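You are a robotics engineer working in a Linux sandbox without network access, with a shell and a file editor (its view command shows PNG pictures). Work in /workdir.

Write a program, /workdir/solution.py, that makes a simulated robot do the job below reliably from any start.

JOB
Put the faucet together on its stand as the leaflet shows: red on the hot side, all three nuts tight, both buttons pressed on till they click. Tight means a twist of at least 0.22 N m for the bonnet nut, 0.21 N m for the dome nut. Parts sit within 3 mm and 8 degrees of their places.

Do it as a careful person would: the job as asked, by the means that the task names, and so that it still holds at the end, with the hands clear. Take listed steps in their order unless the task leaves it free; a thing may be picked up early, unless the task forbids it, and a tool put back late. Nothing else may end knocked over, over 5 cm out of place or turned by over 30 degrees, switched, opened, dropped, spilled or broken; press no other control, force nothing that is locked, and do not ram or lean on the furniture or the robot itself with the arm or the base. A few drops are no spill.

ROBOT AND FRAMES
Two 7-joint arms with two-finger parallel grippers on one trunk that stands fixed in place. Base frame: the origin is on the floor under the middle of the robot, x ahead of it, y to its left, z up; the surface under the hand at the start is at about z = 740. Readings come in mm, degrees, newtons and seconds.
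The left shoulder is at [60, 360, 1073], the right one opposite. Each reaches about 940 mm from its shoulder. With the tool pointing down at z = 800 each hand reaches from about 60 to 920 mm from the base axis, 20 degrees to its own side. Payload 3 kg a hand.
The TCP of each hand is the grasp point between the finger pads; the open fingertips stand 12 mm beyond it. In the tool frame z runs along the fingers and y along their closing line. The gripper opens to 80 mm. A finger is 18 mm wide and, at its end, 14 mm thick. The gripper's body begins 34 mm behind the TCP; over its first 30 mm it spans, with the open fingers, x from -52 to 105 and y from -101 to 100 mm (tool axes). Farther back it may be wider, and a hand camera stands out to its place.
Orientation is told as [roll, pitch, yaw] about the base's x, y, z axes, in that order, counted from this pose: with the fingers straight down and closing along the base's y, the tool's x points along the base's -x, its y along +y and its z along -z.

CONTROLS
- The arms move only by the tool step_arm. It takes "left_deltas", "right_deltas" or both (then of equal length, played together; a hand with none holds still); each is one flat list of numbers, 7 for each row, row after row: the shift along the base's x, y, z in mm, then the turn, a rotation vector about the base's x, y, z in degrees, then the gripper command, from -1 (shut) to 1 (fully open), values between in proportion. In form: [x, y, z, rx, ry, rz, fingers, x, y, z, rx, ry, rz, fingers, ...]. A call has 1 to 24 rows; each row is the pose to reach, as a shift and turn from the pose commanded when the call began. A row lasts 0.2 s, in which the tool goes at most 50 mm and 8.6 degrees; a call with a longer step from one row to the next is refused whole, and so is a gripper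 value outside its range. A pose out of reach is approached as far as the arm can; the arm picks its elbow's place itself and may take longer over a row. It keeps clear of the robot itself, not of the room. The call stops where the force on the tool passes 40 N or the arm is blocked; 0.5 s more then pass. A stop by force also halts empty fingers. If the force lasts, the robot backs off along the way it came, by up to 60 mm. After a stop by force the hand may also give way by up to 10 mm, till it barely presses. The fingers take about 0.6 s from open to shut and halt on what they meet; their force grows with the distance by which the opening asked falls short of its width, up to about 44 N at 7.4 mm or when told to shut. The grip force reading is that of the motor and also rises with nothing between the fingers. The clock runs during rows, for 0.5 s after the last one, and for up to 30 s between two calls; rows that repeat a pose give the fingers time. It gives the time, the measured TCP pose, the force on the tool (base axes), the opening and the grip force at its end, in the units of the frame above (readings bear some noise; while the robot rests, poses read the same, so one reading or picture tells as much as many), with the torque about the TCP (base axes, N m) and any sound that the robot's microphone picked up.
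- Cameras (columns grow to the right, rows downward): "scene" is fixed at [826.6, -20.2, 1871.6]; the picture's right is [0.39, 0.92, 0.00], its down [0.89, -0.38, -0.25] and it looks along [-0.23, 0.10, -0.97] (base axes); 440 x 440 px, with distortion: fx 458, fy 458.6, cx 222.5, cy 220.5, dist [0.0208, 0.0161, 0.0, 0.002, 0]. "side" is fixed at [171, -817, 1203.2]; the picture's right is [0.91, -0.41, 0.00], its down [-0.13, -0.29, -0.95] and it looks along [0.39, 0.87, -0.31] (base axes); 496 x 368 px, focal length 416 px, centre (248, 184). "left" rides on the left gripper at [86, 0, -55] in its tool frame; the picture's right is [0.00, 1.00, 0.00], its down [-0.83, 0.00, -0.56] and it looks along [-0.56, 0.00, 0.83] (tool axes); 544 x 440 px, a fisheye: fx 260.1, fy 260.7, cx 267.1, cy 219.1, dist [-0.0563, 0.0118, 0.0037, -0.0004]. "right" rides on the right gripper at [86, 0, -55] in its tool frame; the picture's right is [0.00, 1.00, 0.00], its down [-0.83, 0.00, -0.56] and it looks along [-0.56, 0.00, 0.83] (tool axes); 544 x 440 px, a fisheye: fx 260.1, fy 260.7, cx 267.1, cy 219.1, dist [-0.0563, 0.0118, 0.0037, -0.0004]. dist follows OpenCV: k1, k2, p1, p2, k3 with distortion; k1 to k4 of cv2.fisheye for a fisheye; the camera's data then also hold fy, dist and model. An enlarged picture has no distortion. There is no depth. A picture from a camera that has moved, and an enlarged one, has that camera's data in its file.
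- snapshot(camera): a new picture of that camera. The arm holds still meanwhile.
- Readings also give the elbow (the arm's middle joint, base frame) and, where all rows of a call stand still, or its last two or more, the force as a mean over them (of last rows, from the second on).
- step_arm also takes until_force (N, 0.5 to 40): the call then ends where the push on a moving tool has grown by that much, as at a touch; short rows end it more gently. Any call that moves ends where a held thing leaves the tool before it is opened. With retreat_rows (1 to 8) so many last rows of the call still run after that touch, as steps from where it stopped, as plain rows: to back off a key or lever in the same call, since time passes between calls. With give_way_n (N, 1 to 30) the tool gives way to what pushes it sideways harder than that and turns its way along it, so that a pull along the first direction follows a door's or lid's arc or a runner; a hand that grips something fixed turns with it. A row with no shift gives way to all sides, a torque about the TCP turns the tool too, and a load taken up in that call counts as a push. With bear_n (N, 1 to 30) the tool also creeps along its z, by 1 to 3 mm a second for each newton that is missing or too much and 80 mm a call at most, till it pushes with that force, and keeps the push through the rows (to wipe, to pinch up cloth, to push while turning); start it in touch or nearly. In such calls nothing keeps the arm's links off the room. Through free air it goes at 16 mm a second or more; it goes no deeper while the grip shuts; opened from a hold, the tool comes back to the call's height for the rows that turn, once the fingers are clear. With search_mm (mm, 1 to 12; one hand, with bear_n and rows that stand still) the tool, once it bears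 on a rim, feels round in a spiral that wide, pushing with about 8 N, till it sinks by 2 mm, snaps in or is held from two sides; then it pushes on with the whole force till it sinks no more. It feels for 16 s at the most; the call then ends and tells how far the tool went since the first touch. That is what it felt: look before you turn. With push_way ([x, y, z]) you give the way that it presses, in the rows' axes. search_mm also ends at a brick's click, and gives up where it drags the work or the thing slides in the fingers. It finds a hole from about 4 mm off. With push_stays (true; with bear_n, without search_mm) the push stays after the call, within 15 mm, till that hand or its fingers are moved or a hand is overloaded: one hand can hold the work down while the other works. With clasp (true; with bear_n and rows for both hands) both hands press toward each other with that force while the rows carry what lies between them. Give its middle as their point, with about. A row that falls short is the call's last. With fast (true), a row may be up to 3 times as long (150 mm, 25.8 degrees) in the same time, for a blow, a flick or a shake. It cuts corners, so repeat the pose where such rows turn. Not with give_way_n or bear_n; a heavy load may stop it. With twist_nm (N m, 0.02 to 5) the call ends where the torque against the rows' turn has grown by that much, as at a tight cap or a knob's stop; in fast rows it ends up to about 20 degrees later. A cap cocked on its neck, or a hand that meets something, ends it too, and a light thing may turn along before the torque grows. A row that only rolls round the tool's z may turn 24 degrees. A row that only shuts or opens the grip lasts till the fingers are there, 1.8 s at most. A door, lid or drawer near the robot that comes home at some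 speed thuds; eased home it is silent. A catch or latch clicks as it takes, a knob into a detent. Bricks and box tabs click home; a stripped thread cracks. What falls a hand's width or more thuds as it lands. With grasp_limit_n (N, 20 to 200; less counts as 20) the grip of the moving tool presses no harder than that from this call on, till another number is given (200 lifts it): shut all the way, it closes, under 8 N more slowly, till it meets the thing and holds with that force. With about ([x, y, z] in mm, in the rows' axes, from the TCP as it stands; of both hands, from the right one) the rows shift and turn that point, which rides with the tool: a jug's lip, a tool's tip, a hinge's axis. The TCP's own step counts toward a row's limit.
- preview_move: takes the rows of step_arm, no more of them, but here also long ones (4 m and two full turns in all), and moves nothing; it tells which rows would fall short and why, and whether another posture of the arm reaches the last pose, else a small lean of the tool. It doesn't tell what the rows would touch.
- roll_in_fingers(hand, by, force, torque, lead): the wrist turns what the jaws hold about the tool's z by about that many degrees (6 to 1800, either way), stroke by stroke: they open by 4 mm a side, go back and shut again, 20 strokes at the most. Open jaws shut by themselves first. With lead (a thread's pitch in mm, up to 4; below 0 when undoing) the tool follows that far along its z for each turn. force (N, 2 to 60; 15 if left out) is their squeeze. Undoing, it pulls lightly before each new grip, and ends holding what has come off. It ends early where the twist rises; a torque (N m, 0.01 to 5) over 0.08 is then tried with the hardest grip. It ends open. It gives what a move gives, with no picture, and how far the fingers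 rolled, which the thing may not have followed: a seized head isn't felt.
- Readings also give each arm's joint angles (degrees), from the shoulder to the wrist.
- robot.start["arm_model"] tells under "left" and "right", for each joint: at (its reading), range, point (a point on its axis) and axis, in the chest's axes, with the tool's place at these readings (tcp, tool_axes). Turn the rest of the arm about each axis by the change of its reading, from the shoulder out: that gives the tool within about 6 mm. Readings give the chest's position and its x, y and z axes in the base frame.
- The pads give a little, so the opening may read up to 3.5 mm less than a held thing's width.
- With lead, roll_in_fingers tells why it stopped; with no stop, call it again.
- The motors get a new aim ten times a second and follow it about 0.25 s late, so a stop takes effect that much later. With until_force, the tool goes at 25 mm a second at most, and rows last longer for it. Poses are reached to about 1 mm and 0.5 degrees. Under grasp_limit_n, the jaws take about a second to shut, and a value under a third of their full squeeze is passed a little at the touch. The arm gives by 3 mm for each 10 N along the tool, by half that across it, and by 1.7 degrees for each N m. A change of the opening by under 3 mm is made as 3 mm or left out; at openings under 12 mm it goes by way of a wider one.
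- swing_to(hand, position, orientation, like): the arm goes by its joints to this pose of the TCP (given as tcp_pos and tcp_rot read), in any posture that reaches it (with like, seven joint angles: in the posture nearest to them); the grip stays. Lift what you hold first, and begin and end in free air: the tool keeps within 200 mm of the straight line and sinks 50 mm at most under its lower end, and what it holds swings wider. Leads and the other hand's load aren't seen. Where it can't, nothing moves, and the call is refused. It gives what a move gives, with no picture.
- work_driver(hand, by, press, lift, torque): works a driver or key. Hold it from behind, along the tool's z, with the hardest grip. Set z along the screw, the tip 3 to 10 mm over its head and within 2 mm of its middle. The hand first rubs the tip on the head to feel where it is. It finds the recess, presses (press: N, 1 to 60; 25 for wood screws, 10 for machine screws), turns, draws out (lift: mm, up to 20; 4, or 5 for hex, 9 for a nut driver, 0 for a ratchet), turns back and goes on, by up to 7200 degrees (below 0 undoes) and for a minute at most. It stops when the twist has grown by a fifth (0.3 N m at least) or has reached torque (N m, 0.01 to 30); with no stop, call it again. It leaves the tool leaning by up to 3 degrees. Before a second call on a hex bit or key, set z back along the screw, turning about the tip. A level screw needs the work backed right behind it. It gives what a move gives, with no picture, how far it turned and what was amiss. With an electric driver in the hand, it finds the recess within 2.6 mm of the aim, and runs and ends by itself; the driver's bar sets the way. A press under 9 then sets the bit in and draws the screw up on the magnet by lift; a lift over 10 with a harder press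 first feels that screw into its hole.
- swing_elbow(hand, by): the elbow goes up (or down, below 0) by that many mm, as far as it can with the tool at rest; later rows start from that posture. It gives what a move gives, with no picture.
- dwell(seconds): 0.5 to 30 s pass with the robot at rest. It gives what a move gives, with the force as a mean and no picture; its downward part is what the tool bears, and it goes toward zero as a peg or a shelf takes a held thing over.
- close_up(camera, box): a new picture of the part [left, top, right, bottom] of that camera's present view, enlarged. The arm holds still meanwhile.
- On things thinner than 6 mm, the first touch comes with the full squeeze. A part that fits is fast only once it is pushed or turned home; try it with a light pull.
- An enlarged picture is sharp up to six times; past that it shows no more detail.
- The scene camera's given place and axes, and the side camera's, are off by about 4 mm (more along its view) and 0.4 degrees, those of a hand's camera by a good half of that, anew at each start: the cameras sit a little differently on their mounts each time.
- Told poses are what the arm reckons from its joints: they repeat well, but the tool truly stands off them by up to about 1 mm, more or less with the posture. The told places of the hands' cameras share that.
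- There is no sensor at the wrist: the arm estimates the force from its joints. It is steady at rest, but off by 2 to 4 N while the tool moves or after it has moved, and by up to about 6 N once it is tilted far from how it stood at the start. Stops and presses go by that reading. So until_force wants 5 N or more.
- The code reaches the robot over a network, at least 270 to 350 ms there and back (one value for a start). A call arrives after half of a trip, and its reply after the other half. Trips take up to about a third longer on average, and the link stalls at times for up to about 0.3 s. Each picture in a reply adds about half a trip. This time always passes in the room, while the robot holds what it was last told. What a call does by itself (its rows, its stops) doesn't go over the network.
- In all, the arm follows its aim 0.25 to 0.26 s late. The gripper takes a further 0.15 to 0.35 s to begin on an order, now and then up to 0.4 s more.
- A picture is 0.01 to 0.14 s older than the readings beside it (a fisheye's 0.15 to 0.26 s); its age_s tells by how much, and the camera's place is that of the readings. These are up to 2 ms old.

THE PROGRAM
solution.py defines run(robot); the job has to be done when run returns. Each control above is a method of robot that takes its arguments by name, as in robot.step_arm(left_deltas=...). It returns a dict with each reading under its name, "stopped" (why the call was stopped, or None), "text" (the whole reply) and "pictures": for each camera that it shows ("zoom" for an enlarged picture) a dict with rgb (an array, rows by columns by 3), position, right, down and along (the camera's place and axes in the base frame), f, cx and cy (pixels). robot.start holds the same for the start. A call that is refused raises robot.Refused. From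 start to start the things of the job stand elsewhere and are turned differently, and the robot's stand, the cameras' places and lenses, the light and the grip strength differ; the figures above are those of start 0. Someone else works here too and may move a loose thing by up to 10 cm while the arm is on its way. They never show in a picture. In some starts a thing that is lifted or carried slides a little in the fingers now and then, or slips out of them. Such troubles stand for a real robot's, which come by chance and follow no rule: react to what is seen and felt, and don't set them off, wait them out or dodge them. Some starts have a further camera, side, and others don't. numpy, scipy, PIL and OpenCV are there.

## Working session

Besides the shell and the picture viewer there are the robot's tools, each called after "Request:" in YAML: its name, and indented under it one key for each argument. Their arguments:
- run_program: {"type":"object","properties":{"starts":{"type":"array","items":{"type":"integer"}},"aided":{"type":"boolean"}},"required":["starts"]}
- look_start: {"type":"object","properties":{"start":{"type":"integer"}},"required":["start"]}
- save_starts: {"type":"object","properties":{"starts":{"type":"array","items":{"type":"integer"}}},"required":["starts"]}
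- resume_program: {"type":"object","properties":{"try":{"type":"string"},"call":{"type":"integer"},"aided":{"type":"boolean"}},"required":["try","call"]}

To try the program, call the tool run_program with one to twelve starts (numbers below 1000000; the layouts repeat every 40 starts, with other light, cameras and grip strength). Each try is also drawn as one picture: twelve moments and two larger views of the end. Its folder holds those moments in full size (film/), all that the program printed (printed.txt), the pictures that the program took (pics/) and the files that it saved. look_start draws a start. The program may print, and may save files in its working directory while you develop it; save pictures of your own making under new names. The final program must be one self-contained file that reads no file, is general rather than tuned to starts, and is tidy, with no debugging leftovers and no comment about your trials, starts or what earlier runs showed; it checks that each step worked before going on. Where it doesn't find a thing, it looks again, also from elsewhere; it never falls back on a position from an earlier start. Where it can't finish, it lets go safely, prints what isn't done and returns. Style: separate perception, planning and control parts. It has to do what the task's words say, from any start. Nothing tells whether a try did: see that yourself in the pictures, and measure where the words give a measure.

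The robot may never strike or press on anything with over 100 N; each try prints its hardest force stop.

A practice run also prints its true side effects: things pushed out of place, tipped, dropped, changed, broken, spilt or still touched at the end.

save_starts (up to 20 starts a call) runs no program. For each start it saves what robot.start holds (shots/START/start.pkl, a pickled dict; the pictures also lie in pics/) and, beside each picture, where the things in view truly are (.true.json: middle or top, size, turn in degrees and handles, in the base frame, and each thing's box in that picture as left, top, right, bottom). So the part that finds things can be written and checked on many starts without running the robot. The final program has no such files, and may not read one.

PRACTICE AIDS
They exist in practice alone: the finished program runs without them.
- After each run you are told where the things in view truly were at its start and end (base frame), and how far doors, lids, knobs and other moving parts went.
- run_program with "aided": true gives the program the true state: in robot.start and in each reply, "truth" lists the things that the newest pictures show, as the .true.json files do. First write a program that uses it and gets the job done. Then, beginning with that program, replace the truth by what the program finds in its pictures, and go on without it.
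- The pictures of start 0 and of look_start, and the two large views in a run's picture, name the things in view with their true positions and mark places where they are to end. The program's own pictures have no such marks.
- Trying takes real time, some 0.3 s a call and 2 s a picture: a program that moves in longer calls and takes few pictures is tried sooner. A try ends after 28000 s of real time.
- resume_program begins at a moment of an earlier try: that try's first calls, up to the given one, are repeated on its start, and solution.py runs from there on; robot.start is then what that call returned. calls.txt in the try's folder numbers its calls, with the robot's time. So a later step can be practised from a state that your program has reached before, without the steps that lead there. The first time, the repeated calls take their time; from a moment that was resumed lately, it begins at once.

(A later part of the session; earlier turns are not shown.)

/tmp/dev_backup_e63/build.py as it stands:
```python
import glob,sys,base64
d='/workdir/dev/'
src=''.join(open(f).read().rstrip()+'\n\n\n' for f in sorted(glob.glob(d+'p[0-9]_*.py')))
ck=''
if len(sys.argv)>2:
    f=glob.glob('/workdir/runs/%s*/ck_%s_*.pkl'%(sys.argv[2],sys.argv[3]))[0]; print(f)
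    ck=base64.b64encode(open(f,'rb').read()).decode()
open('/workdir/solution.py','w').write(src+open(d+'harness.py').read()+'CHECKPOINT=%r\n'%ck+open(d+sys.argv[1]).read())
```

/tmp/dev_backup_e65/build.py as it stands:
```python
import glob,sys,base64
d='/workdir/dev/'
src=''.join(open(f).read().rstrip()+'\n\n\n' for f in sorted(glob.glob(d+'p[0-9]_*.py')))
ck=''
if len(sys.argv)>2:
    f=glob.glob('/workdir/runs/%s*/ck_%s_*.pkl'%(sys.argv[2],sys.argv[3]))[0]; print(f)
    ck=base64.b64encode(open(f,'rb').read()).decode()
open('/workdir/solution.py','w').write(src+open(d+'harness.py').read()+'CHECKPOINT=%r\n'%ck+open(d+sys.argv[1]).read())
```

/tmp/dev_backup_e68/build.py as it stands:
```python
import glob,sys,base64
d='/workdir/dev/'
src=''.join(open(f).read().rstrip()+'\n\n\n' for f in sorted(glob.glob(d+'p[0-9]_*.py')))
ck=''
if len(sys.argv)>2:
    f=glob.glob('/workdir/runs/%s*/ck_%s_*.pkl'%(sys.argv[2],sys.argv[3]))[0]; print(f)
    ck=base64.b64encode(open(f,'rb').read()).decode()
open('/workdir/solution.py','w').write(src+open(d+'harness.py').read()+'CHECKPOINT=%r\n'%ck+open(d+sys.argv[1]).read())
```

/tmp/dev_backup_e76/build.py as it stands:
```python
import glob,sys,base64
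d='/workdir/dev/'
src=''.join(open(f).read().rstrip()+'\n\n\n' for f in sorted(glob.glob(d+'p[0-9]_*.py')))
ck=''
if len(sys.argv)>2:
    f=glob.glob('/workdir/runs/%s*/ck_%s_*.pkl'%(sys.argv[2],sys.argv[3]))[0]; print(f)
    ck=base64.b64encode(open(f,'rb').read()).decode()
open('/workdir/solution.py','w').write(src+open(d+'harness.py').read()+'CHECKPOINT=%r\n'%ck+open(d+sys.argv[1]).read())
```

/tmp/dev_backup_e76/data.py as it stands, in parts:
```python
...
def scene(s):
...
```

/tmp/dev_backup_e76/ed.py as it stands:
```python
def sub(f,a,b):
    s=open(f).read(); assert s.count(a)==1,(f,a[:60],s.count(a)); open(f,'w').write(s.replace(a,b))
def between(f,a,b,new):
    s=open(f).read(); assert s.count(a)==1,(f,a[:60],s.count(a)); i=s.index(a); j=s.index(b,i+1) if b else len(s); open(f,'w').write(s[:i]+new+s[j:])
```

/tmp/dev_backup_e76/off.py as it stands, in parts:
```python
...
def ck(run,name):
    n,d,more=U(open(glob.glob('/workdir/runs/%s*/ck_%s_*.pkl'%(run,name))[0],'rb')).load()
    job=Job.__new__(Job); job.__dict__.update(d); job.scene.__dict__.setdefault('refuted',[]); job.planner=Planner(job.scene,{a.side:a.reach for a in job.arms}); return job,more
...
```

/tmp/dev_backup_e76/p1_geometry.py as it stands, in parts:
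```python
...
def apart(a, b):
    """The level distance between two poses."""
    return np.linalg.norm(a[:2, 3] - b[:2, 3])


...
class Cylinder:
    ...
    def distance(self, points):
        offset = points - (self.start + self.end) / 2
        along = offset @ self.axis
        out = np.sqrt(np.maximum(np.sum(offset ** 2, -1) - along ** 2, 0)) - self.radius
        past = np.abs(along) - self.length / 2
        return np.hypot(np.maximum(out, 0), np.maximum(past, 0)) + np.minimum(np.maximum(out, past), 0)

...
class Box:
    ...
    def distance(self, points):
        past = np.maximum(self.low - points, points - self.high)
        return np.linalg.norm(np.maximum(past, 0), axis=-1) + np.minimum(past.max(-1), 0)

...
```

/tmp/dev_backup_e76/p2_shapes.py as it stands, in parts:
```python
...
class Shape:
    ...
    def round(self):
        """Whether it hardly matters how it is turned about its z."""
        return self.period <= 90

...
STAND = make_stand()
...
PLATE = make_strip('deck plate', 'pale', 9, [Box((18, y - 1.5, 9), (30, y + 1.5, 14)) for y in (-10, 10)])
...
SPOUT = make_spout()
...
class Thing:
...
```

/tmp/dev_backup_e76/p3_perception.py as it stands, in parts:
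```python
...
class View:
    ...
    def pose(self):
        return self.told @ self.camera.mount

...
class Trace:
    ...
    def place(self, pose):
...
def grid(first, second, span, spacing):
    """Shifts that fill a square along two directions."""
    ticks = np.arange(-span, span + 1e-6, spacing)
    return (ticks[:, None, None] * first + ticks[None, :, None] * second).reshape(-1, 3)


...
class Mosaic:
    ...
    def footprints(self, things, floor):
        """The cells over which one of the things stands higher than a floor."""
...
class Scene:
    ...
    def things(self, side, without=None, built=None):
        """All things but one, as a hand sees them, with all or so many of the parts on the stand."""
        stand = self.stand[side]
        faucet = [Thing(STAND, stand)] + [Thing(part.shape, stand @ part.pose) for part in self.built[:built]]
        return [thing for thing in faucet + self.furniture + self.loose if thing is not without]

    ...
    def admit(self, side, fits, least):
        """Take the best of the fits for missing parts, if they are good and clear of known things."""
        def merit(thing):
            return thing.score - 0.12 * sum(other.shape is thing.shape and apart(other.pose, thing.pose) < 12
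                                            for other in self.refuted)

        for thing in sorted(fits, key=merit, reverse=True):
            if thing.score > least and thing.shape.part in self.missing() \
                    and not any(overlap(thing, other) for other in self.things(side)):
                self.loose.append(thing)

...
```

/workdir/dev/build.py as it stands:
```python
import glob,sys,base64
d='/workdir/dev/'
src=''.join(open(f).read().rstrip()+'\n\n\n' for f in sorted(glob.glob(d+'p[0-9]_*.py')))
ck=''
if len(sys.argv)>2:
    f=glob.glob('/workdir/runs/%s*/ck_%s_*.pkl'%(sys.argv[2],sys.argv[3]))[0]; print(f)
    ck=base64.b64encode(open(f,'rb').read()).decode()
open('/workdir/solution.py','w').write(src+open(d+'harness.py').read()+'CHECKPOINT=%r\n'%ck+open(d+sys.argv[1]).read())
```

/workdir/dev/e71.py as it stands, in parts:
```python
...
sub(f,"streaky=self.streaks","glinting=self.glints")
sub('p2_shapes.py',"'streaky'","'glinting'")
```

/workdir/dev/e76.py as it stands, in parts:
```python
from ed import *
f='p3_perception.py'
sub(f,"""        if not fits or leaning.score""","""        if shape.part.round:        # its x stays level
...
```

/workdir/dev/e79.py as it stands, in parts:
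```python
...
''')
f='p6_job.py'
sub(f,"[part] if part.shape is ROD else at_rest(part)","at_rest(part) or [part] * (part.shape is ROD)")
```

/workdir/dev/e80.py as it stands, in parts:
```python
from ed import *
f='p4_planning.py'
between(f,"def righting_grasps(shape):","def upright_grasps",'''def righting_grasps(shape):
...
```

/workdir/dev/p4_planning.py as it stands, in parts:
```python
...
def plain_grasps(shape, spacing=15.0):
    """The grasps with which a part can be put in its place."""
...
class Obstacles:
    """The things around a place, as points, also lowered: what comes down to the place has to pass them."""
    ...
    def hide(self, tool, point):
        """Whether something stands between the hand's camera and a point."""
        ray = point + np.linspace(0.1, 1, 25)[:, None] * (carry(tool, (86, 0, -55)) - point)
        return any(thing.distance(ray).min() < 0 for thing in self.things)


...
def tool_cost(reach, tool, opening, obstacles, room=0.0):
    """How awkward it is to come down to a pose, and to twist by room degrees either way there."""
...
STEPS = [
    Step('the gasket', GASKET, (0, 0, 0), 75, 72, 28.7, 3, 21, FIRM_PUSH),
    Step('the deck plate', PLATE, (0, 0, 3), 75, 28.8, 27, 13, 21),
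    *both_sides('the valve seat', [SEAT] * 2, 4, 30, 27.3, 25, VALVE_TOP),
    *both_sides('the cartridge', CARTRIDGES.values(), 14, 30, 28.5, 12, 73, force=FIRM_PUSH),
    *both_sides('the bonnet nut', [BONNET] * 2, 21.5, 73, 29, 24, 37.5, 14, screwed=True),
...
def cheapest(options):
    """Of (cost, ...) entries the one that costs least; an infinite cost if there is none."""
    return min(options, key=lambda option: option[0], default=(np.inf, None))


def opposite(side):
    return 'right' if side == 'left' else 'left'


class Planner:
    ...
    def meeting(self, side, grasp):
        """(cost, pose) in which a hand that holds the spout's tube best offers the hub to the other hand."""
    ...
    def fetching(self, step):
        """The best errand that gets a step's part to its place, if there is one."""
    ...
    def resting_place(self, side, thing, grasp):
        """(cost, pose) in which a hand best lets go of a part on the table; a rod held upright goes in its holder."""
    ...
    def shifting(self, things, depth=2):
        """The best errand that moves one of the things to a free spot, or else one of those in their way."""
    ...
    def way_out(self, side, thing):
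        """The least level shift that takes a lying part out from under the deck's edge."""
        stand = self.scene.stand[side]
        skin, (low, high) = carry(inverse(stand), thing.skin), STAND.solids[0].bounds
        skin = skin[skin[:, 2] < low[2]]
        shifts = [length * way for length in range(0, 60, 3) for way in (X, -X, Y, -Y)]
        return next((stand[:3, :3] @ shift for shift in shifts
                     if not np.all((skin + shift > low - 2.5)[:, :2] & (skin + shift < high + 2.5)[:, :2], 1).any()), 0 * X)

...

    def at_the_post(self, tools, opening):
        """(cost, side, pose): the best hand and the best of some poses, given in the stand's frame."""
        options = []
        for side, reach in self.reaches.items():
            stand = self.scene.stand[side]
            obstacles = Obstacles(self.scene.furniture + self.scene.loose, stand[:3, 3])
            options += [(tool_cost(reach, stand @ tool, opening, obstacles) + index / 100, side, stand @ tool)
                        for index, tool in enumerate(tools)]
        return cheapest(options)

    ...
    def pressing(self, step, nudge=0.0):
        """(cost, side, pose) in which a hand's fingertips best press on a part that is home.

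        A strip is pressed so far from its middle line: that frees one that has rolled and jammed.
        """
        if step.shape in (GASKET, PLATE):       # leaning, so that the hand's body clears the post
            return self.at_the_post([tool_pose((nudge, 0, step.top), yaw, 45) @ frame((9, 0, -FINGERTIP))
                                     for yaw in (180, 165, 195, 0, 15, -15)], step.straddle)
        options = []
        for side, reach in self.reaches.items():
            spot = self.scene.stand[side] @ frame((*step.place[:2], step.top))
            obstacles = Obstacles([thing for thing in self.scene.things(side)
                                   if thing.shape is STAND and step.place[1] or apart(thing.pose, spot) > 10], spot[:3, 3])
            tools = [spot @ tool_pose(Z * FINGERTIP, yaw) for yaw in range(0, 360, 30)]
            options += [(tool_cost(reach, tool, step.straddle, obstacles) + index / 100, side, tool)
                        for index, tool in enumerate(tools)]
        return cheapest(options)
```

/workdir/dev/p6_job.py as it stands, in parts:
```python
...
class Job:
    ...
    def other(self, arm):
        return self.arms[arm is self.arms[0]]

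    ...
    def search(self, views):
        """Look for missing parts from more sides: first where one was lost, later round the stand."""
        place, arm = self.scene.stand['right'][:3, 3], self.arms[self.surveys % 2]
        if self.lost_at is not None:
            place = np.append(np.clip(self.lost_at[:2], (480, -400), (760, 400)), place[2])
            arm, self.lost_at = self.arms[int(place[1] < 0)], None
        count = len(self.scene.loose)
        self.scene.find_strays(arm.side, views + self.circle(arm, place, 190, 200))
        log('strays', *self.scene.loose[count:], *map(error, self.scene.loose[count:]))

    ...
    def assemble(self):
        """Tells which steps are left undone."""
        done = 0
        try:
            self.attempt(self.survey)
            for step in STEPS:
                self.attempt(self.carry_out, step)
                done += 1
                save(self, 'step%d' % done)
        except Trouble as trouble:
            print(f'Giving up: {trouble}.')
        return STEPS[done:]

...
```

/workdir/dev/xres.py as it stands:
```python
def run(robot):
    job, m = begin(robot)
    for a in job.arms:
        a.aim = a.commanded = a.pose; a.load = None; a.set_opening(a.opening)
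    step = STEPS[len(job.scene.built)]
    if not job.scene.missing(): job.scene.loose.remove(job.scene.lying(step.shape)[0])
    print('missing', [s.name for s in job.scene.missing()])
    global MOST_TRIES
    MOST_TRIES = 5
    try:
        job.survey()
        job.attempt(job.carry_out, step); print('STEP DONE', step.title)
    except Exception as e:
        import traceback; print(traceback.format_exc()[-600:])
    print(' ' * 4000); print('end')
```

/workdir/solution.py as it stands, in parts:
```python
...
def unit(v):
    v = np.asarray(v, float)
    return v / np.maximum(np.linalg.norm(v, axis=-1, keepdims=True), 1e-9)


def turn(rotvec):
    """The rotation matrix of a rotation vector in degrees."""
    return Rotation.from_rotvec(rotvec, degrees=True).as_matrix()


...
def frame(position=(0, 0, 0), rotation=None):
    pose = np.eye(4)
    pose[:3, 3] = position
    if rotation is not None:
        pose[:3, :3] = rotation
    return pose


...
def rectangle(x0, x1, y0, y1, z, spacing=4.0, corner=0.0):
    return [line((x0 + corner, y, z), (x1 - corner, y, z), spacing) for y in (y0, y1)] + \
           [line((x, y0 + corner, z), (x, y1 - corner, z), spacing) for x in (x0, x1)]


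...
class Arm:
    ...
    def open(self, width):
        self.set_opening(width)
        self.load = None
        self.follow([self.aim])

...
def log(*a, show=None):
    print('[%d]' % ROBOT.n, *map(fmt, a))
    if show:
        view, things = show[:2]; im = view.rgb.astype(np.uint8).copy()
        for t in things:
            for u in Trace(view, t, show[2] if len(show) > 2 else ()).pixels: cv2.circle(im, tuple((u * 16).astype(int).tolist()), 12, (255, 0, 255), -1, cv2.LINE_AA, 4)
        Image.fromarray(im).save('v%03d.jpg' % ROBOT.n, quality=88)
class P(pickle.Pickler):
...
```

Request:
resume_program:
  try: "058_start54"
  call: 383
  aided: true

```text
start 54: the program ran to its end; ended at 1152 s after 175 calls; force stops 1, the hardest at 40 N; side effects: none; picture: runs/059_start54/film.png
truly, at the start (base frame, mm): deck gasket middle [702.0, 381.0, 759.0], turned -74.0 degrees; deck plate middle [817.0, 476.0, 756.0], turned 14.0 degrees; valve seat middle [821.0, 102.0, 745.0], turned 132.0 degrees; red cartridge middle [488.0, 88.0, 770.0], turned 173.0 degrees; trim sleeve middle [640.0, -232.0, 755.0], turned 175.0 degrees; faucet handle middle [568.0, -156.0, 752.0], turned 78.0 degrees; valve seat middle [739.0, 179.0, 745.0], turned -176.0 degrees; blue cartridge middle [605.0, 480.0, 770.0], turned -153.0 degrees; trim sleeve middle [762.0, 78.0, 755.0], turned -16.0 degrees; faucet handle middle [380.0, -27.0, 752.0], turned -3.0 degrees; faucet spout middle [854.0, -179.0, 753.0], turned 169.0 degrees; lift rod middle [700.0, -58.0, 810.0], turned -90.0 degrees; bonnet nut middle [765.0, 255.0, 748.0], turned -19.0 degrees; red index button middle [579.0, -316.0, 745.0], turned 85.0 degrees; bonnet nut middle [465.0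, 291.0, 748.0], turned -151.0 degrees; blue index button middle [692.0, -130.0, 745.0], turned 42.0 degrees
truly, at the end (base frame, mm): deck gasket middle [629.0, 101.0, 791.0], turned -90.0 degrees; deck plate middle [628.0, 100.0, 800.0], turned -91.0 degrees; valve seat middle [625.0, 49.0, 799.0], turned -31.0 degrees; red cartridge middle [626.0, 151.0, 833.0], turned 0.0 degrees; trim sleeve middle [640.0, -232.0, 755.0], turned 175.0 degrees; faucet handle middle [568.0, -156.0, 752.0], turned 78.0 degrees; valve seat middle [624.0, 151.0, 799.0], turned -101.0 degrees; blue cartridge middle [605.0, 480.0, 770.0], turned -153.0 degrees; trim sleeve middle [762.0, 78.0, 755.0], turned -16.0 degrees; faucet handle middle [380.0, -27.0, 752.0], turned -3.0 degrees; faucet spout middle [408.0, -202.0, 753.0], turned -30.0 degrees; lift rod middle [700.0, -58.0, 810.0], turned -90.0 degrees; bonnet nut middle [765.0, 255.0, 748.0], turned -19.0 degrees; red index button middle [579.0, -316.0, 745.0], turned 85.0 degrees; bonnet nut middle [465.0, 291.0, 748.0], turned -151.0 degrees; blue index button middle [692.0, -130.0, 745.0], turned 42.0 degrees
                                                                                                                                                                                                                                                                                                                                                                                                                                                                                                                                                                                                                                                                                                                                                                                                                                                                                                                                                                                                                                                                                                                                                                                                                                                                   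                                                                                                                                                                                                                                                                                                                                                                                                                                                                                                                                                                                                                                                                                                                                                                                                                                                                                                                                                                                                                                                                                                                                                                                                                                                                                                                            
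end
```

```bash
cd /workdir/dev; grep -a -E "INJ|Trouble|strays|pick|set down|gripped|in hand|STEP|Error|File" ../runs/059*/printed.txt | cut -c1-170 | head -30; python build.py xres.py 058_start56 drop7
```

```text
[327] strays red cartridge/side@[534.5  98.1 749.9] y-158.1 t90.0 s0.54 ERR [ 4.6  2.6 -0.1] tilt 90
[327] pick red cartridge/side@[534.5  98.1 749.9] y-158.1 t90.0 s0.54 right yaw 22 lean 12 cost 45.96
Trouble: the red cartridge has moved.
[334] pick red cartridge/side@[529.8  96.  749.9] y-158.4 t90.0 s0.54 left yaw 22 lean 0 cost 45.00
[344]   gripped 58.50 33.8
[345]   in hand red cartridge/side@[530.2  95.9 749.9] y-158.0 t89.9 s0.70 shift [ 0.   -0.    0.22] turn 0.00 err [ 0.3  0.3 -0. ] tilt 90
[347]   in hand red cartridge/side@[530.4  96.3 780. ] y-158.0 t89.8 s0.71 shift [ 0.    0.   -1.08] turn 0.00 err [ 0.5 -0.3  0.1] tilt 90
[347] set down at [470.1   10.   749.85]
[350]   in hand red cartridge/side@[469.4   9.7 809.8] y179.9 t90.1 s0.74 shift [0.01 0.   0.72] turn 0.00 err [ 0.5 -0.8  0.7] tilt 90
[354] pick red cartridge/side@[470.2  10.  749.9] y180.0 t90.0 s0.00 left yaw -90 lean 24 cost 5.41
Trouble: the red cartridge is not where it was.
[388] strays red cartridge/side@[483.1  11.6 749.9] y-178.9 t90.0 s0.59 err [-0.4  1.1 -0.1] tilt 90
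[388] pick red cartridge/side@[483.1  11.6 749.9] y-178.9 t90.0 s0.59 right yaw 1 lean 0 cost 45.01
[398]   gripped 58.50 34.1
[399]   in hand red cartridge/side@[482.9   9.9 747.4] y179.4 t90.1 s0.47 shift [-0.   -0.    2.75] turn 0.00 err [ 0.3  0.4 -2.6] tilt 90
[401]   in hand red cartridge/side@[482.3  10.4 779.9] y179.4 t90.1 s0.64 shift [ 0.   -0.   -2.51] turn 0.00 err [-0.3 -0.1 -0.1] tilt 90
[401] set down at [498.71 -44.91 749.85]
[404]   in hand red cartridge/side@[499.  -45.  809.7] y-119.9 t89.9 s0.73 shift [ 0.    0.   -0.21] turn 0.00 err [ 0.5 -0.2 -0.2] tilt 90
[408] pick red cartridge/side@[498.8 -44.8 749.9] y-120.0 t90.0 s0.00 right yaw -30 lean 24 cost 6.46
[420]   gripped 6.70 34.1
[421]   in hand red cartridge/side@[498.7 -43.4 750.5] y-119.5 t90.0 s0.79 shift [0.03 0.   0.06] turn 0.00 err [-0.9  0.3  0.5] tilt 90
[423]   in hand red cartridge/side@[498.9 -43.8 780.6] y-119.5 t90.0 s0.93 shift [0.05 0.   0.11] turn 0.00 err [-0.7 -0.2  0.6] tilt 90
[423] set down at [470.   19.9 740. ]
[427]   in hand red cartridge/side@[470.   19.8 799.1] y89.9 t0.2 s0.96 shift [-1.19  0.    0.53] turn 0.00 err [ 0.  -0.2  0.6] tilt 0
[433] pick red cartridge@[470.   19.9 740. ] y90.0 t0.0 s0.00 left yaw -90 lean 0 cost 1.68
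[444]   gripped 7.80 34.1
[445]   in hand red cartridge@[470.5  20.  740.4] y90.0 t0.1 s0.84 shift [-0.    0.   -0.18] turn 0.00 err [ 0.4 -0.2 -0.1] tilt 1
[449]   in hand red cartridge@[626.2 151.  878.2] y120.1 t0.3 s0.62 shift [-0.   -0.   -1.38] turn 0.00 err [ 0.1 -0.2  1.7] tilt 0
STEP DONE the cartridge on the hot side
/workdir/runs/058_start56/ck_drop7_650.pkl
```

Request:
resume_program:
  try: "058_start56"
  call: 716
  aided: true

```text
start 56: the program ran to its end; ended at 2001 s after 300 calls; force stops 0; side effects: none; picture: runs/060_start56/film.png
truly, at the start (base frame, mm): deck gasket middle [675.0, 331.0, 759.0], turned -87.0 degrees; deck plate middle [918.0, 368.0, 747.0], turned -95.0 degrees; valve seat middle [803.0, 56.0, 745.0], turned 59.0 degrees; red cartridge middle [581.0, 416.0, 770.0], turned -113.0 degrees; trim sleeve middle [640.0, -244.0, 755.0], turned 2.0 degrees; faucet handle middle [574.0, -195.0, 752.0], turned -92.0 degrees; valve seat middle [494.0, -9.0, 745.0], turned 179.0 degrees; blue cartridge middle [769.0, 454.0, 770.0], turned -80.0 degrees; trim sleeve middle [881.0, 23.0, 755.0], turned -23.0 degrees; faucet handle middle [740.0, -350.0, 752.0], turned 123.0 degrees; faucet spout middle [784.0, 154.0, 753.0], turned -160.0 degrees; lift rod middle [881.0, -163.0, 810.0], turned -106.0 degrees; bonnet nut middle [451.0, 236.0, 748.0], turned 16.0 degrees; red index button middle [576.0, -91.0, 745.0], turned 132.0 degrees; bonnet nut middle [589.0, 196.0, 748.0], turned -93.0 degrees; blue index button middle [877.0, -234.0, 745.0], turned 145.0 degrees
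truly, at the end (base frame, mm): deck gasket middle [679.0, 50.0, 791.0], turned -90.0 degrees; deck plate middle [679.0, 50.0, 800.0], turned -90.0 degrees; valve seat middle [675.0, -1.0, 799.0], turned 137.0 degrees; red cartridge middle [675.0, 101.0, 833.0], turned 78.0 degrees; trim sleeve middle [640.0, -244.0, 755.0], turned 2.0 degrees; faucet handle middle [574.0, -195.0, 752.0], turned -92.0 degrees; valve seat middle [674.0, 101.0, 799.0], turned -158.0 degrees; blue cartridge middle [675.0, -2.0, 833.0], turned -144.0 degrees; trim sleeve middle [450.0, 118.0, 755.0], turned -113.0 degrees; faucet handle middle [740.0, -350.0, 752.0], turned 123.0 degrees; faucet spout middle [784.0, 154.0, 753.0], turned -160.0 degrees; lift rod middle [881.0, -163.0, 810.0], turned -106.0 degrees; bonnet nut middle [675.0, -1.0, 820.0], turned 152.0 degrees; red index button middle [576.0, -91.0, 745.0], turned 132.0 degrees; bonnet nut middle [675.0, 101.0, 820.0], turned 25.0 degrees; blue index button middle [451.0, -2.0, 745.0], turned -125.0 degrees
                                                                                                                                                                                                                                                                                                                                                                                                                                                                                                                                                                                                                                                                                                                                                                                                                                                                                                                                                                                                                                                                                                                                                                                                                                                                                                                                                                                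                                                                                                                                                                                                                                                                                                                                                                                                                                                                                                                                                                                                                                                                                                                                                                                                                                                                                                                                                                                                                                                                                                                                                                                                               
end
```

```bash
cd /workdir/dev; grep -a -E "INJ|Trouble|strays|pick|set down|gripped|in hand|STEP|Error|File" ../runs/060*/printed.txt | cut -c1-170 | head -30; python build.py xres.py 058_start57 step5
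```

```text
[684] strays bonnet nut@[626.9  56.1 740. ] y8.9 t0.0 s0.67 ERR [-1.1 -1.9 -5. ] tilt 0
Trouble: no hand can take the bonnet nut.
[719] strays bonnet nut@[627.2  58.3 740. ] y17.8 t0.0 s0.68 ERR [-0.8  0.3 -5. ] tilt 0
Trouble: no hand can take the bonnet nut.
[753] strays bonnet nut@[627.7  57.7 746. ] y-2.6 t0.0 s0.81 err [-0.3 -0.3  1. ] tilt 0
[753] pick bonnet nut@[627.7  57.7 746. ] y-2.6 t0.0 s0.81 right yaw -3 lean 24 cost 9.80
[767]   gripped 35.00 35.8
[768]   in hand bonnet nut@[628.6  58.6 745.6] y48.9 t0.2 s0.82 shift [-0.02  0.   -0.04] turn 0.00 err [ 0.6 -0.4  0.6] tilt 0
Trouble: the right arm was stopped: stopped in row 2 (right hand): the held thing left the tool; the commanded pose is now the measured one.
[791] pick bonnet nut@[603.8  67.7 740. ] y32.8 t0.0 s0.75 right yaw 3 lean 12 cost 4.12
[800]   gripped 35.30 35.9
[801]   in hand bonnet nut@[604.8  68.4 740.6] y63.6 t0.2 s0.85 shift [-0.04  0.   -0.18] turn 0.00 err [0.8 0.4 0.6] tilt 0
[803]   in hand bonnet nut@[604.5  68.3 770.6] y63.6 t0.2 s0.83 shift [-0.18  0.   -0.85] turn 0.00 err [0.5 0.3 0.6] tilt 0
[803] set down at [ 449.98 -100.01  740.  ]
[807]   in hand bonnet nut@[ 449.6 -100.4  799.1] y-149.9 t0.1 s0.83 shift [0.13 0.   0.64] turn 0.00 err [-0.4  0.6  0.1] tilt 0
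[811] pick bonnet nut@[ 450. -100.  740.] y90.0 t0.0 s0.00 right yaw 75 lean 0 cost 2.78
[821]   gripped 35.10 35.4
[822]   in hand bonnet nut@[450.  -99.3 740.4] y90.3 t0.2 s0.92 shift [-0.   -0.   -0.12] turn 0.00 err [0.  0.6 0.4] tilt 0
[826]   in hand bonnet nut@[676.   -0.6 876.2] y105.2 t0.1 s0.90 shift [0.   0.   1.53] turn 0.00 err [0.  0.4 0.2] tilt 0
STEP DONE the bonnet nut on the cold side
/workdir/runs/058_start57/ck_step5_406.pkl
```

Request:
resume_program:
  try: "058_start57"
  call: 452
  aided: true

```text
start 57: the program ran to its end; ended at 1221 s after 145 calls; force stops 0; side effects: none; picture: runs/061_start57/film.png
truly, at the start (base frame, mm): deck gasket middle [710.0, 374.0, 759.0], turned -65.0 degrees; deck plate middle [850.0, 459.0, 757.0], turned 5.0 degrees; valve seat middle [724.0, 205.0, 745.0], turned 73.0 degrees; red cartridge middle [587.0, 443.0, 770.0], turned -51.0 degrees; trim sleeve middle [480.0, 117.0, 755.0], turned 16.0 degrees; faucet handle middle [809.0, 31.0, 752.0], turned -127.0 degrees; valve seat middle [537.0, 1.0, 745.0], turned -92.0 degrees; blue cartridge middle [801.0, 148.0, 770.0], turned 77.0 degrees; trim sleeve middle [550.0, -281.0, 755.0], turned -168.0 degrees; faucet handle middle [628.0, -371.0, 752.0], turned 171.0 degrees; faucet spout middle [398.0, -67.0, 753.0], turned -163.0 degrees; lift rod middle [721.0, -130.0, 810.0], turned -77.0 degrees; bonnet nut middle [514.0, 424.0, 748.0], turned 69.0 degrees; red index button middle [896.0, -230.0, 745.0], turned -177.0 degrees; bonnet nut middle [728.0, 71.0, 748.0], turned 1.0 degrees; blue index button middle [528.0, -134.0, 745.0], turned 96.0 degrees
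truly, at the end (base frame, mm): deck gasket middle [629.0, 101.0, 792.0], turned -90.0 degrees; deck plate middle [628.0, 100.0, 800.0], turned -90.0 degrees; valve seat middle [625.0, 50.0, 799.0], turned 156.0 degrees; red cartridge middle [626.0, 151.0, 833.0], turned -81.0 degrees; trim sleeve middle [411.0, 81.0, 755.0], turned 20.0 degrees; faucet handle middle [450.0, 199.0, 752.0], turned 154.0 degrees; valve seat middle [624.0, 151.0, 799.0], turned -154.0 degrees; blue cartridge middle [626.0, 49.0, 833.0], turned 41.0 degrees; trim sleeve middle [550.0, -281.0, 755.0], turned -168.0 degrees; faucet handle middle [628.0, -371.0, 752.0], turned 171.0 degrees; faucet spout middle [398.0, -67.0, 753.0], turned -163.0 degrees; lift rod middle [491.0, 20.0, 745.0], turned -163.0 degrees; bonnet nut middle [514.0, 424.0, 748.0], turned 69.0 degrees; red index button middle [450.0, -180.0, 745.0], turned -83.0 degrees; bonnet nut middle [728.0, 72.0, 748.0], turned 2.0 degrees; blue index button middle [528.0, -134.0, 745.0], turned 96.0 degrees
                                                                                                                                                                                                                                                                                                                                                                                                                                                                                                                                                                                                                                                                                                                                                                                                                                                                                                                                                                                                                                                                                                                                                                                                                                                                                                                                                                                   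                                                                                                                                                                                                                                                                                                                                                                                                                                                                                                                                                                                                                                                                                                                                                                                                                                                                                                                                                                                                                                                                                                                                                                                                            
end
```

```bash
cd /workdir/dev; grep -a -E "INJ|Trouble|strays|pick|set down|gripped|in hand|STEP|Error|File" ../runs/061*/printed.txt | cut -c1-170 | head -30
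```

```text
[438] strays blue cartridge/side@[734.6 -87.4 749.9] y-83.9 t90.0 s0.50 err [-1.7 -0.4 -0.1] tilt 90
[438] pick lift rod@[ 722.7 -130.5  752. ] y13.3 t0.0 s0.00 left yaw -69 lean 40 cost 52.11
[447]   gripped 13.90 28.1
[449]   in hand lift rod@[ 723.5 -129.6  752.1] y13.3 t0.9 s0.42 shift [-0.05  0.   -0.06] turn 0.00 err [-0.2  1.1  0.1] tilt 1
[453]   in hand lift rod@[ 723.2 -133.   898.1] y13.3 t2.0 s0.44 shift [-0.72 -0.69  2.05] turn 1.03 err [-0.5 -0.1 -0.9] tilt 1
[455]   in hand lift rod@[ 723.1 -133.   898.2] y13.3 t1.9 s0.47 shift [ 0.01 -0.14 -0.14] turn 0.09 err [-0.6 -0.1 -0.8] tilt 1
[455] set down at [490.14  77.78 742.57]
[459]   in hand lift rod@[489.6  76.7 799.3] y-0.7 t83.2 s0.48 shift [-2.73 -0.03  1.87] turn 1.64 err [-0.4  0.1 -1.8] tilt 86
[463] pick blue cartridge/side@[734.6 -87.4 749.9] y-83.9 t90.0 s0.50 right yaw 96 lean 0 cost 46.56
[473]   gripped 58.60 27.4
[474]   in hand blue cartridge/side@[735.2 -86.3 749.1] y-83.3 t90.2 s0.45 shift [ 0.   -0.    0.67] turn 0.00 err [-0.1  1.4 -1. ] tilt 90
[476]   in hand blue cartridge/side@[735.1 -86.5 779.3] y-83.3 t90.1 s0.66 shift [-0.    0.   -0.48] turn 0.00 err [-0.2  1.2 -0.8] tilt 90
[476] set down at [ 425.09 -288.71  749.84]
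[479]   in hand blue cartridge/side@[ 425.4 -288.8  807.6] y149.9 t90.0 s0.66 shift [0.   0.   1.66] turn 0.00 err [ 1.3 -1.3 -1.4] tilt 89
[485] pick blue cartridge/side@[ 425.2 -288.8  749.9] y150.0 t90.0 s0.00 left yaw -120 lean 24 cost 4.56
[495]   gripped 6.70 27.9
[496]   in hand blue cartridge/side@[ 427.5 -288.6  749.9] y149.4 t90.0 s0.83 shift [-0.04  0.   -0.08] turn 0.00 err [ 0.6  0.8 -0.1] tilt 90
[498]   in hand blue cartridge/side@[ 427.9 -288.4  779.9] y149.3 t89.9 s0.93 shift [-0.12  0.   -0.27] turn 0.00 err [ 0.   0.9 -0.1] tilt 90
[498] set down at [450.09 299.95 740.  ]
[504]   in hand blue cartridge/side@[449.9 300.4 794.6] y150.1 t0.2 s0.48 shift [-5.61  0.    2.53] turn 0.00 ERR [ 0.1 -0.6 -5.9] tilt 0
[509] pick blue cartridge@[450.1 300.  740. ] y90.0 t0.0 s0.00 left yaw -60 lean 0 cost 2.46
[519]   gripped 7.80 28.2
[520]   in hand blue cartridge@[451.  300.2 740.5] y90.0 t0.0 s0.90 shift [ 0.    0.   -0.15] turn 0.00 err [ 0.   0.1 -0. ] tilt 1
[524]   in hand blue cartridge@[625.   48.6 878.7] y90.0 t0.1 s0.69 shift [ 0.    0.   -1.73] turn 0.00 err [-0.1 -0.4  2.2] tilt 0
STEP DONE the cartridge on the cold side
```

```bash
cd /workdir/dev; export OMP_NUM_THREADS=1; cat p1_geometry.py; cat > e81.py <<'EOF'
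from ed import *
f='p3_perception.py'
between(f,"        def merit(thing):","        for thing in sorted(fits, key=merit",'''        def merit(thing):
            refuted = sum(other.shape is thing.shape and apart(other.pose, thing.pose) < 12 for other in self.refuted)
            sunk = any(other.distance(thing.skin).min() < -2 for other in self.things(side) if other not in self.loose)
            return thing.score - 0.12 * refuted - 0.2 * sunk

''')
f='p6_job.py'
sub(f,"        count = len(self.scene.loose)\n        self.scene.find_strays","        count = len(self.scene.loose)  # log(\n        self.scene.find_strays")
EOF
python e81.py; cat > build_final.py <<'EOF'
import glob,re,sys
d='/workdir/dev/'
src=''.join(open(f).read().rstrip()+'\n\n\n' for f in sorted(glob.glob(d+'p[0-9]_*.py'))).rstrip()+'\n'
src=''.join(l for l in src.splitlines(True) if not re.search(r'(?<![.\w])(log|save)\(',l))
open(sys.argv[1] if len(sys.argv)>1 else '/workdir/solution.py','w').write(src)
EOF
python build_final.py /tmp/final.py; python -m pyflakes /tmp/final.py 2>&1 | head; awk 'length>120{print FILENAME":"FNR": "length}' /tmp/final.py; python - <<'EOF'
import re,ast,builtins
s=open('/tmp/final.py').read(); t=ast.parse(s)
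names=[n.name for n in ast.walk(t) if isinstance(n,(ast.FunctionDef,ast.ClassDef))]+[x.id for n in t.body if isinstance(n,ast.Assign) for y in n.targets for x in ast.walk(y) if isinstance(x,ast.Name)]+[a.asname or a.name for n in t.body if isinstance(n,(ast.Import,ast.ImportFrom)) for a in n.names]
print([n for n in names if len(re.findall(r'\b%s\b'%n,s))<2])
stored={n.id for n in ast.walk(t) if isinstance(n,ast.Name) and isinstance(n.ctx,ast.Store)}|{a.arg for n in ast.walk(t) if isinstance(n,ast.arguments) for a in n.args+[x for x in (n.vararg,n.kwarg) if x]}|set(names)|set(dir(builtins))|{n.name for n in ast.walk(t) if isinstance(n,ast.ExceptHandler)}
print({n.id for n in ast.walk(t) if isinstance(n,ast.Name)}-stored)
for f in ast.walk(t):
    if isinstance(f,ast.FunctionDef):
        st={n.id for n in ast.walk(f) if isinstance(n,ast.Name) and isinstance(n.ctx,ast.Store)}|{a.arg for a in f.args.args}; ld={n.id for n in ast.walk(f) if isinstance(n,ast.Name) and isinstance(n.ctx,ast.Load)}
        if st-ld-{'_','self'}: print(f.name,st-ld-{'_','self'})
print(len(s.splitlines()))
EOF
```

```text
"""Put a two-handle faucet together on its stand, in the leaflet's order.

Parts of the program: geometry, shapes (the parts' drawings), perception (finding
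shapes in the hand cameras' pictures), planning (grasps that are free and in reach),
control (the arms' motions) and the job's steps.  Units: mm, degrees, N and N m.
"""
from contextlib import suppress
from copy import copy
from dataclasses import dataclass, field, replace
from functools import cached_property

import cv2
import numpy as np
from scipy.spatial import cKDTree
from scipy.spatial.transform import Rotation

# ======================================================================== geometry

X, Y, Z = np.eye(3)
TOOL_DOWN = np.diag([-1.0, 1.0, -1.0])


def unit(v):
    v = np.asarray(v, float)
    return v / np.maximum(np.linalg.norm(v, axis=-1, keepdims=True), 1e-9)


def turn(rotvec):
    """The rotation matrix of a rotation vector in degrees."""
    return Rotation.from_rotvec(rotvec, degrees=True).as_matrix()


def rotvec_of(rotation):
    return Rotation.from_matrix(rotation).as_rotvec(degrees=True)


def turn_between(a, b):
    """The least rotation that takes direction a to direction b."""
    axis = np.cross(a, b)
    return turn(unit(axis) * np.degrees(np.arctan2(np.linalg.norm(axis), np.dot(a, b))))


def frame(position=(0, 0, 0), rotation=None):
    pose = np.eye(4)
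    pose[:3, 3] = position
    if rotation is not None:
        pose[:3, :3] = rotation
    return pose


def inverse(pose):
    return frame(-pose[:3, 3] @ pose[:3, :3], pose[:3, :3].T)


def carry(pose, points):
    """Points of a frame, told in that frame's parent."""
    return np.asarray(points, float) @ pose[:3, :3].T + pose[:3, 3]


def shifted(pose, shift):
    return frame(pose[:3, 3] + shift, pose[:3, :3])


def at_height(pose, z):
    return shifted(pose, Z * (z - pose[2, 3]))


def heading(direction):
    return np.degrees(np.arctan2(direction[1], direction[0]))


def tilt_of(pose):
    return np.degrees(np.arccos(np.clip(pose[2, 2], -1, 1)))


def apart(a, b):
    """The level distance between two poses."""
    return np.linalg.norm(a[:2, 3] - b[:2, 3])


def alike(a, b, distance, angle):
    """Whether two poses are within a level distance and an angle of each other."""
    return apart(a, b) < distance and np.linalg.norm(rotvec_of(a[:3, :3] @ b[:3, :3].T)) < angle


def wrap(angle, period=360.0):
    return (angle + period / 2) % period - period / 2


def ramp(value, low, high):
    return np.clip((value - low) / (high - low), 0, 1)


class Cylinder:
    top = np.zeros((0, 3))      # nothing is taken to lie on it

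    def __init__(self, start, end, radius):
        self.start, self.end, self.radius = np.array(start, float), np.array(end, float), radius
        self.length = np.linalg.norm(self.end - self.start)
        self.axis = unit(self.end - self.start)
        bulge = radius * np.sqrt(np.maximum(1 - self.axis ** 2, 0))
        self.bounds = np.minimum(self.start, self.end) - bulge, np.maximum(self.start, self.end) + bulge

    def distance(self, points):
        offset = points - (self.start + self.end) / 2
        along = offset @ self.axis
        out = np.sqrt(np.maximum(np.sum(offset ** 2, -1) - along ** 2, 0)) - self.radius
        past = np.abs(along) - self.length / 2
        return np.hypot(np.maximum(out, 0), np.maximum(past, 0)) + np.minimum(np.maximum(out, past), 0)

    def skin(self, spacing):
        rings = [(self.radius, z) for z in np.linspace(0, self.length, int(self.length / spacing) + 2)]
        rings += [(r, z) for r in np.arange(1, self.radius, spacing) for z in (0, self.length)]
        points = np.vstack([circle(r, z, count=max(6, int(6.3 * r / spacing)))[0] for r, z in rings])
        return carry(frame(self.start, turn_between(Z, self.axis)), points)

    def outline(self, eye):
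        """The two straight edges that an eye sees at the cylinder's sides."""
        toward = eye - self.start - self.axis * ((eye - self.start) @ self.axis)
        near = min(self.radius / max(np.linalg.norm(toward), 1e-6), 1.0)
        across = np.cross(self.axis, unit(toward)) * np.sqrt(1 - near ** 2)
        sides = [self.radius * (unit(toward) * near + way * across) for way in (1, -1)]
        return [line(self.start + side, self.end + side, 2.5) for side in sides]


class Box:
    def __init__(self, low, high):
        self.bounds = self.low, self.high = np.array(low, float), np.array(high, float)

    @property
    def top(self):
        """Points that fill its upper face, but for a margin."""
        return patch(self.low[0] + 3, self.high[0] - 2, self.low[1] + 3, self.high[1] - 2, self.high[2])

    def distance(self, points):
        past = np.maximum(self.low - points, points - self.high)
        return np.linalg.norm(np.maximum(past, 0), axis=-1) + np.minimum(past.max(-1), 0)

    def skin(self, spacing):
        ticks = [np.linspace(a, b, int((b - a) / spacing) + 2) for a, b in zip(self.low, self.high)]
        points = np.stack(np.meshgrid(*ticks), -1).reshape(-1, 3)
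        return points[self.distance(points) > -1e-6]


def line(start, end, spacing=4.0):
    """An edge, as points and their tangents."""
    start, end = np.array(start, float), np.array(end, float)
    count = max(2, int(np.linalg.norm(end - start) / spacing))
    steps = (np.arange(count)[:, None] + 0.5) / count
    return start + steps * (end - start), np.tile(unit(end - start), (count, 1))


def loop(points):
    return points, unit(np.roll(points, -1, 0) - np.roll(points, 1, 0))


def circle(radius, z, x=0.0, y=0.0, count=36, lobes=0, depth=0.0):
    angle = (np.arange(count) + 0.5) * 2 * np.pi / count
    radius = radius - depth * (1 + np.cos(lobes * angle)) / 2
    return loop(np.stack([x + radius * np.cos(angle), y + radius * np.sin(angle), z + 0 * angle], 1))


def rectangle(x0, x1, y0, y1, z, spacing=4.0, corner=0.0):
    return [line((x0 + corner, y, z), (x1 - corner, y, z), spacing) for y in (y0, y1)] + \
           [line((x, y0 + corner, z), (x, y1 - corner, z), spacing) for x in (x0, x1)]


def patch(x0, x1, y0, y1, z, spacing=3.0):
    """Points that fill a level rectangle."""
    xs, ys = np.meshgrid(np.arange(x0 + 1, x1, spacing), np.arange(y0 + 1, y1, spacing))
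    return np.stack([xs.ravel(), ys.ravel(), np.full(xs.size, float(z))], 1)


def band(inner, outer, z, x=0.0, y=0.0):
    """Points that fill a level ring."""
    return np.vstack([circle(r, z, x, y, max(8, int(3 * r)))[0] for r in np.arange(inner, outer + 0.1, 1.5)])


def border(x0, x1, y0, y1, z):
    """Points just outside a level rectangle."""
    return np.vstack([edge[0] for gap in (4, 7) for edge in rectangle(x0 - gap, x1 + gap, y0 - gap, y1 + gap, z)])


python3.13: No module named pyflakes
/tmp/final.py:343: 121
/tmp/final.py:756: 124
/tmp/final.py:960: 126
/tmp/final.py:1248: 123
/tmp/final.py:1524: 121
/tmp/final.py:1546: 127
/tmp/final.py:1561: 122
/tmp/final.py:1635: 124
/tmp/final.py:1638: 121
/tmp/final.py:1670: 123
/tmp/final.py:1942: 121
/tmp/final.py:1987: 121
['run']
set()
2421
```

```bash
cd /workdir/dev; awk 'length>120{print FNR": "$0}' /tmp/final.py
```

```text
343:              rectangle(-75, 75, -50, 50, 6) + [edge for y in (-30, 30) for edge in rectangle(-75, 75, y - 5, y + 5, 18)],
756:         best[cv2.distanceTransform(1 - self.footprints(known, floor - 3), cv2.DIST_L2, 3) > leeway / self.spacing] = -np.inf
960:     turns = np.array([turn(Z * yaw) @ turn(guess.pose[:3, 0] * slope) for yaw in range(0, 360, 15) for slope in (-28, 0, 28)])
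1248:                [Grasp(frame((0, 4 * up, 24.5), np.stack([way * up * X, way * Z, -up * Y], 1)), 49, 1.0) for way in (1, -1)]
1524:         return cheapest([(tool_cost(self.reaches[side], goal @ grasp.pose, grasp.width + 7, obstacles, 45 * step.screwed)
1546:                         rest = self.meeting(side, grasp)[0] + self.goal(opposite(side), step, plain_grasps(SPOUT)[0], thing)[0]
1561:         room = taken.query(spots[:, :2])[0] - np.linalg.norm((thing.shape.skin - thing.shape.middle)[:, :2], axis=1).max()
1635:                      if not np.all((skin + shift > low - 2.5)[:, :2] & (skin + shift < high + 2.5)[:, :2], 1).any()), 0 * X)
1638:         """The line along which a hand comes down to a part, for each mm of height: slanting, if it is under the deck."""
1670:                                    if thing.shape is STAND and step.place[1] or apart(thing.pose, spot) > 10], spot[:3, 3])
1942:                 for last, peaks, spare in ((3, 2, 2.2), (12, 3, 1.3), (40, 8, 0.7)) if peaks < len(twists)), default=0.0)
1987:         slid = [slide_onto_edges(about_middle(guess, turn(Z * yaw)), views, grid(X, Y, 8, 1)) for yaw in range(-4, 5, 2)]
```

```bash
cd /workdir/dev; export OMP_NUM_THREADS=1; cat > e82.py <<'EOF'
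from ed import *
f='p2_shapes.py'
sub(f,"rectangle(-75, 75, -50, 50, 6) + [edge for y in (-30, 30) for edge in rectangle(-75, 75, y - 5, y + 5, 18)],","rectangle(-75, 75, -50, 50, 6) + rectangle(-75, 75, -35, -25, 18) + rectangle(-75, 75, 25, 35, 18),")
f='p3_perception.py'
sub(f,"        best[cv2.distanceTransform(1 - self.footprints(known, floor - 3), cv2.DIST_L2, 3) > leeway / self.spacing] = -np.inf\n","        gaps = cv2.distanceTransform(1 - self.footprints(known, floor - 3), cv2.DIST_L2, 3)\n        best[gaps > leeway / self.spacing] = -np.inf\n")
sub(f,"turn(guess.pose[:3, 0] * slope) for yaw in range(0, 360, 15) for slope","turn(guess.pose[:3, 0] * slope)\n                      for yaw in range(0, 360, 15) for slope")
f='p4_planning.py'
sub(f,"-up * Y], 1)), 49, 1.0) for way in (1, -1)]","-up * Y], 1)), 49, 1.0)\n                for way in (1, -1)]")
sub(f,'''        return cheapest([(tool_cost(self.reaches[side], goal @ grasp.pose, grasp.width + 7, obstacles, 45 * step.screwed)
                          + 2 * obstacles.hide(goal @ grasp.pose, goal[:3, 3] + Z * step.shape.height), goal)
                         for goal in goals])''','''        return cheapest([(tool_cost(self.reaches[side], tool, grasp.width + 7, obstacles, 45 * step.screwed)
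                          + 2 * obstacles.hide(tool, goal[:3, 3] + Z * step.shape.height), goal)
                         for goal, tool in zip(goals, goals @ grasp.pose)])''')
sub(f,'''                        rest = self.meeting(side, grasp)[0] + self.goal(opposite(side), step, plain_grasps(SPOUT)[0], thing)[0]
''','''                        rest = self.meeting(side, grasp)[0]
                        rest += self.goal(opposite(side), step, plain_grasps(SPOUT)[0], thing)[0]
''')
sub(f,'''        room = taken.query(spots[:, :2])[0] - np.linalg.norm((thing.shape.skin - thing.shape.middle)[:, :2], axis=1).max()
''','''        radius = np.linalg.norm((thing.shape.skin - thing.shape.middle)[:, :2], axis=1).max()
        room = taken.query(spots[:, :2])[0] - radius
''')
between(f,"        shifts = [length * way for length in range(0, 60, 3)","    def at_the_post",'''        for shift in [length * way for length in range(0, 60, 3) for way in (X, -X, Y, -Y)]:
            if not np.all((skin + shift > low - 2.5)[:, :2] & (skin + shift < high + 2.5)[:, :2], 1).any():
                return stand[:3, :3] @ shift
        return 0 * X

    def way_up(self, side, thing):
        """The hand's way to and from a part, for each mm of height: slanting, if the part is under the deck."""
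        return Z + 0.6 * unit(self.way_out(side, thing))

''')
sub(f,'''            obstacles = Obstacles([thing for thing in self.scene.things(side)
                                   if thing.shape is STAND and step.place[1] or apart(thing.pose, spot) > 10], spot[:3, 3])
''','''            beside = [thing for thing in self.scene.things(side)
                      if thing.shape is STAND and step.place[1] or apart(thing.pose, spot) > 10]
            obstacles = Obstacles(beside, spot[:3, 3])
''')
f='p6_job.py'
sub(f,"(40, 8, 0.7)) if peaks < len(twists)), default=0.0)","(40, 8, 0.7)) if peaks < len(twists)),\n               default=0.0)")
sub(f,"views, grid(X, Y, 8, 1)) for yaw in range(-4, 5, 2)]","views, grid(X, Y, 8, 1))\n                for yaw in range(-4, 5, 2)]")
sub(f,'''                done += 1
''','''                done += 1
                print(f'Done: {step.title}.')
''')
EOF
python e82.py; python build_final.py; awk 'length>120{print FNR": "$0}' ../solution.py; python -c "
import runpy; g=runpy.run_path('/workdir/solution.py'); print('ok')"; cat > t67.py <<'EOF'
from rv import *
job,_=ck('058_start88','drop1'); S,P=job.scene,job.planner
t=Thing(PLATE,frame((569.7,299.9,740),turn(Z*-167.8))); S.loose.append(t)
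for k in range(3):
    e=P.fetching(STEPS[1])
    if e: print('fetch',e.side,e.cost); break
    e=P.shifting([t]); c,p=P.resting_place(e.side,t,e.grasp); t.pose=p; print(e.side,t)
for s in STEPS[2:]:
    e=P.fetching(s); print(s.title, e and round(e.cost,1), P.pressing(s)[0].round(1), end='; ')
EOF
python t67.py; grep -n "log\b\|save\b\|extra\|error(" ../solution.py | grep -v np.log; cp ../solution.py /tmp/final_v1.py
```

```text
ok
left deck plate@[407.7 241.9 740. ] y-30.0 t0.0 s0.00
fetch right 3.82888418999309
the valve seat on the hot side 4.1 4.4; the valve seat on the cold side 4.2 4.3; the cartridge on the hot side 1.9 1.1; the cartridge on the cold side 2.6 1.0; the bonnet nut on the hot side 2.2 1.2; the bonnet nut on the cold side 2.5 1.2; the spout None 1.1; the dome nut 2.3 1.1; the trim sleeve on the hot side 1.8 1.1; the trim sleeve on the cold side 1.7 1.0; the handle on the hot side 2.0 1.1; the handle on the cold side 1.9 1.0; the button on the hot side 2.8 1.1; the button on the cold side 7.3 1.0; the lift rod 3.3 1.1; 
```

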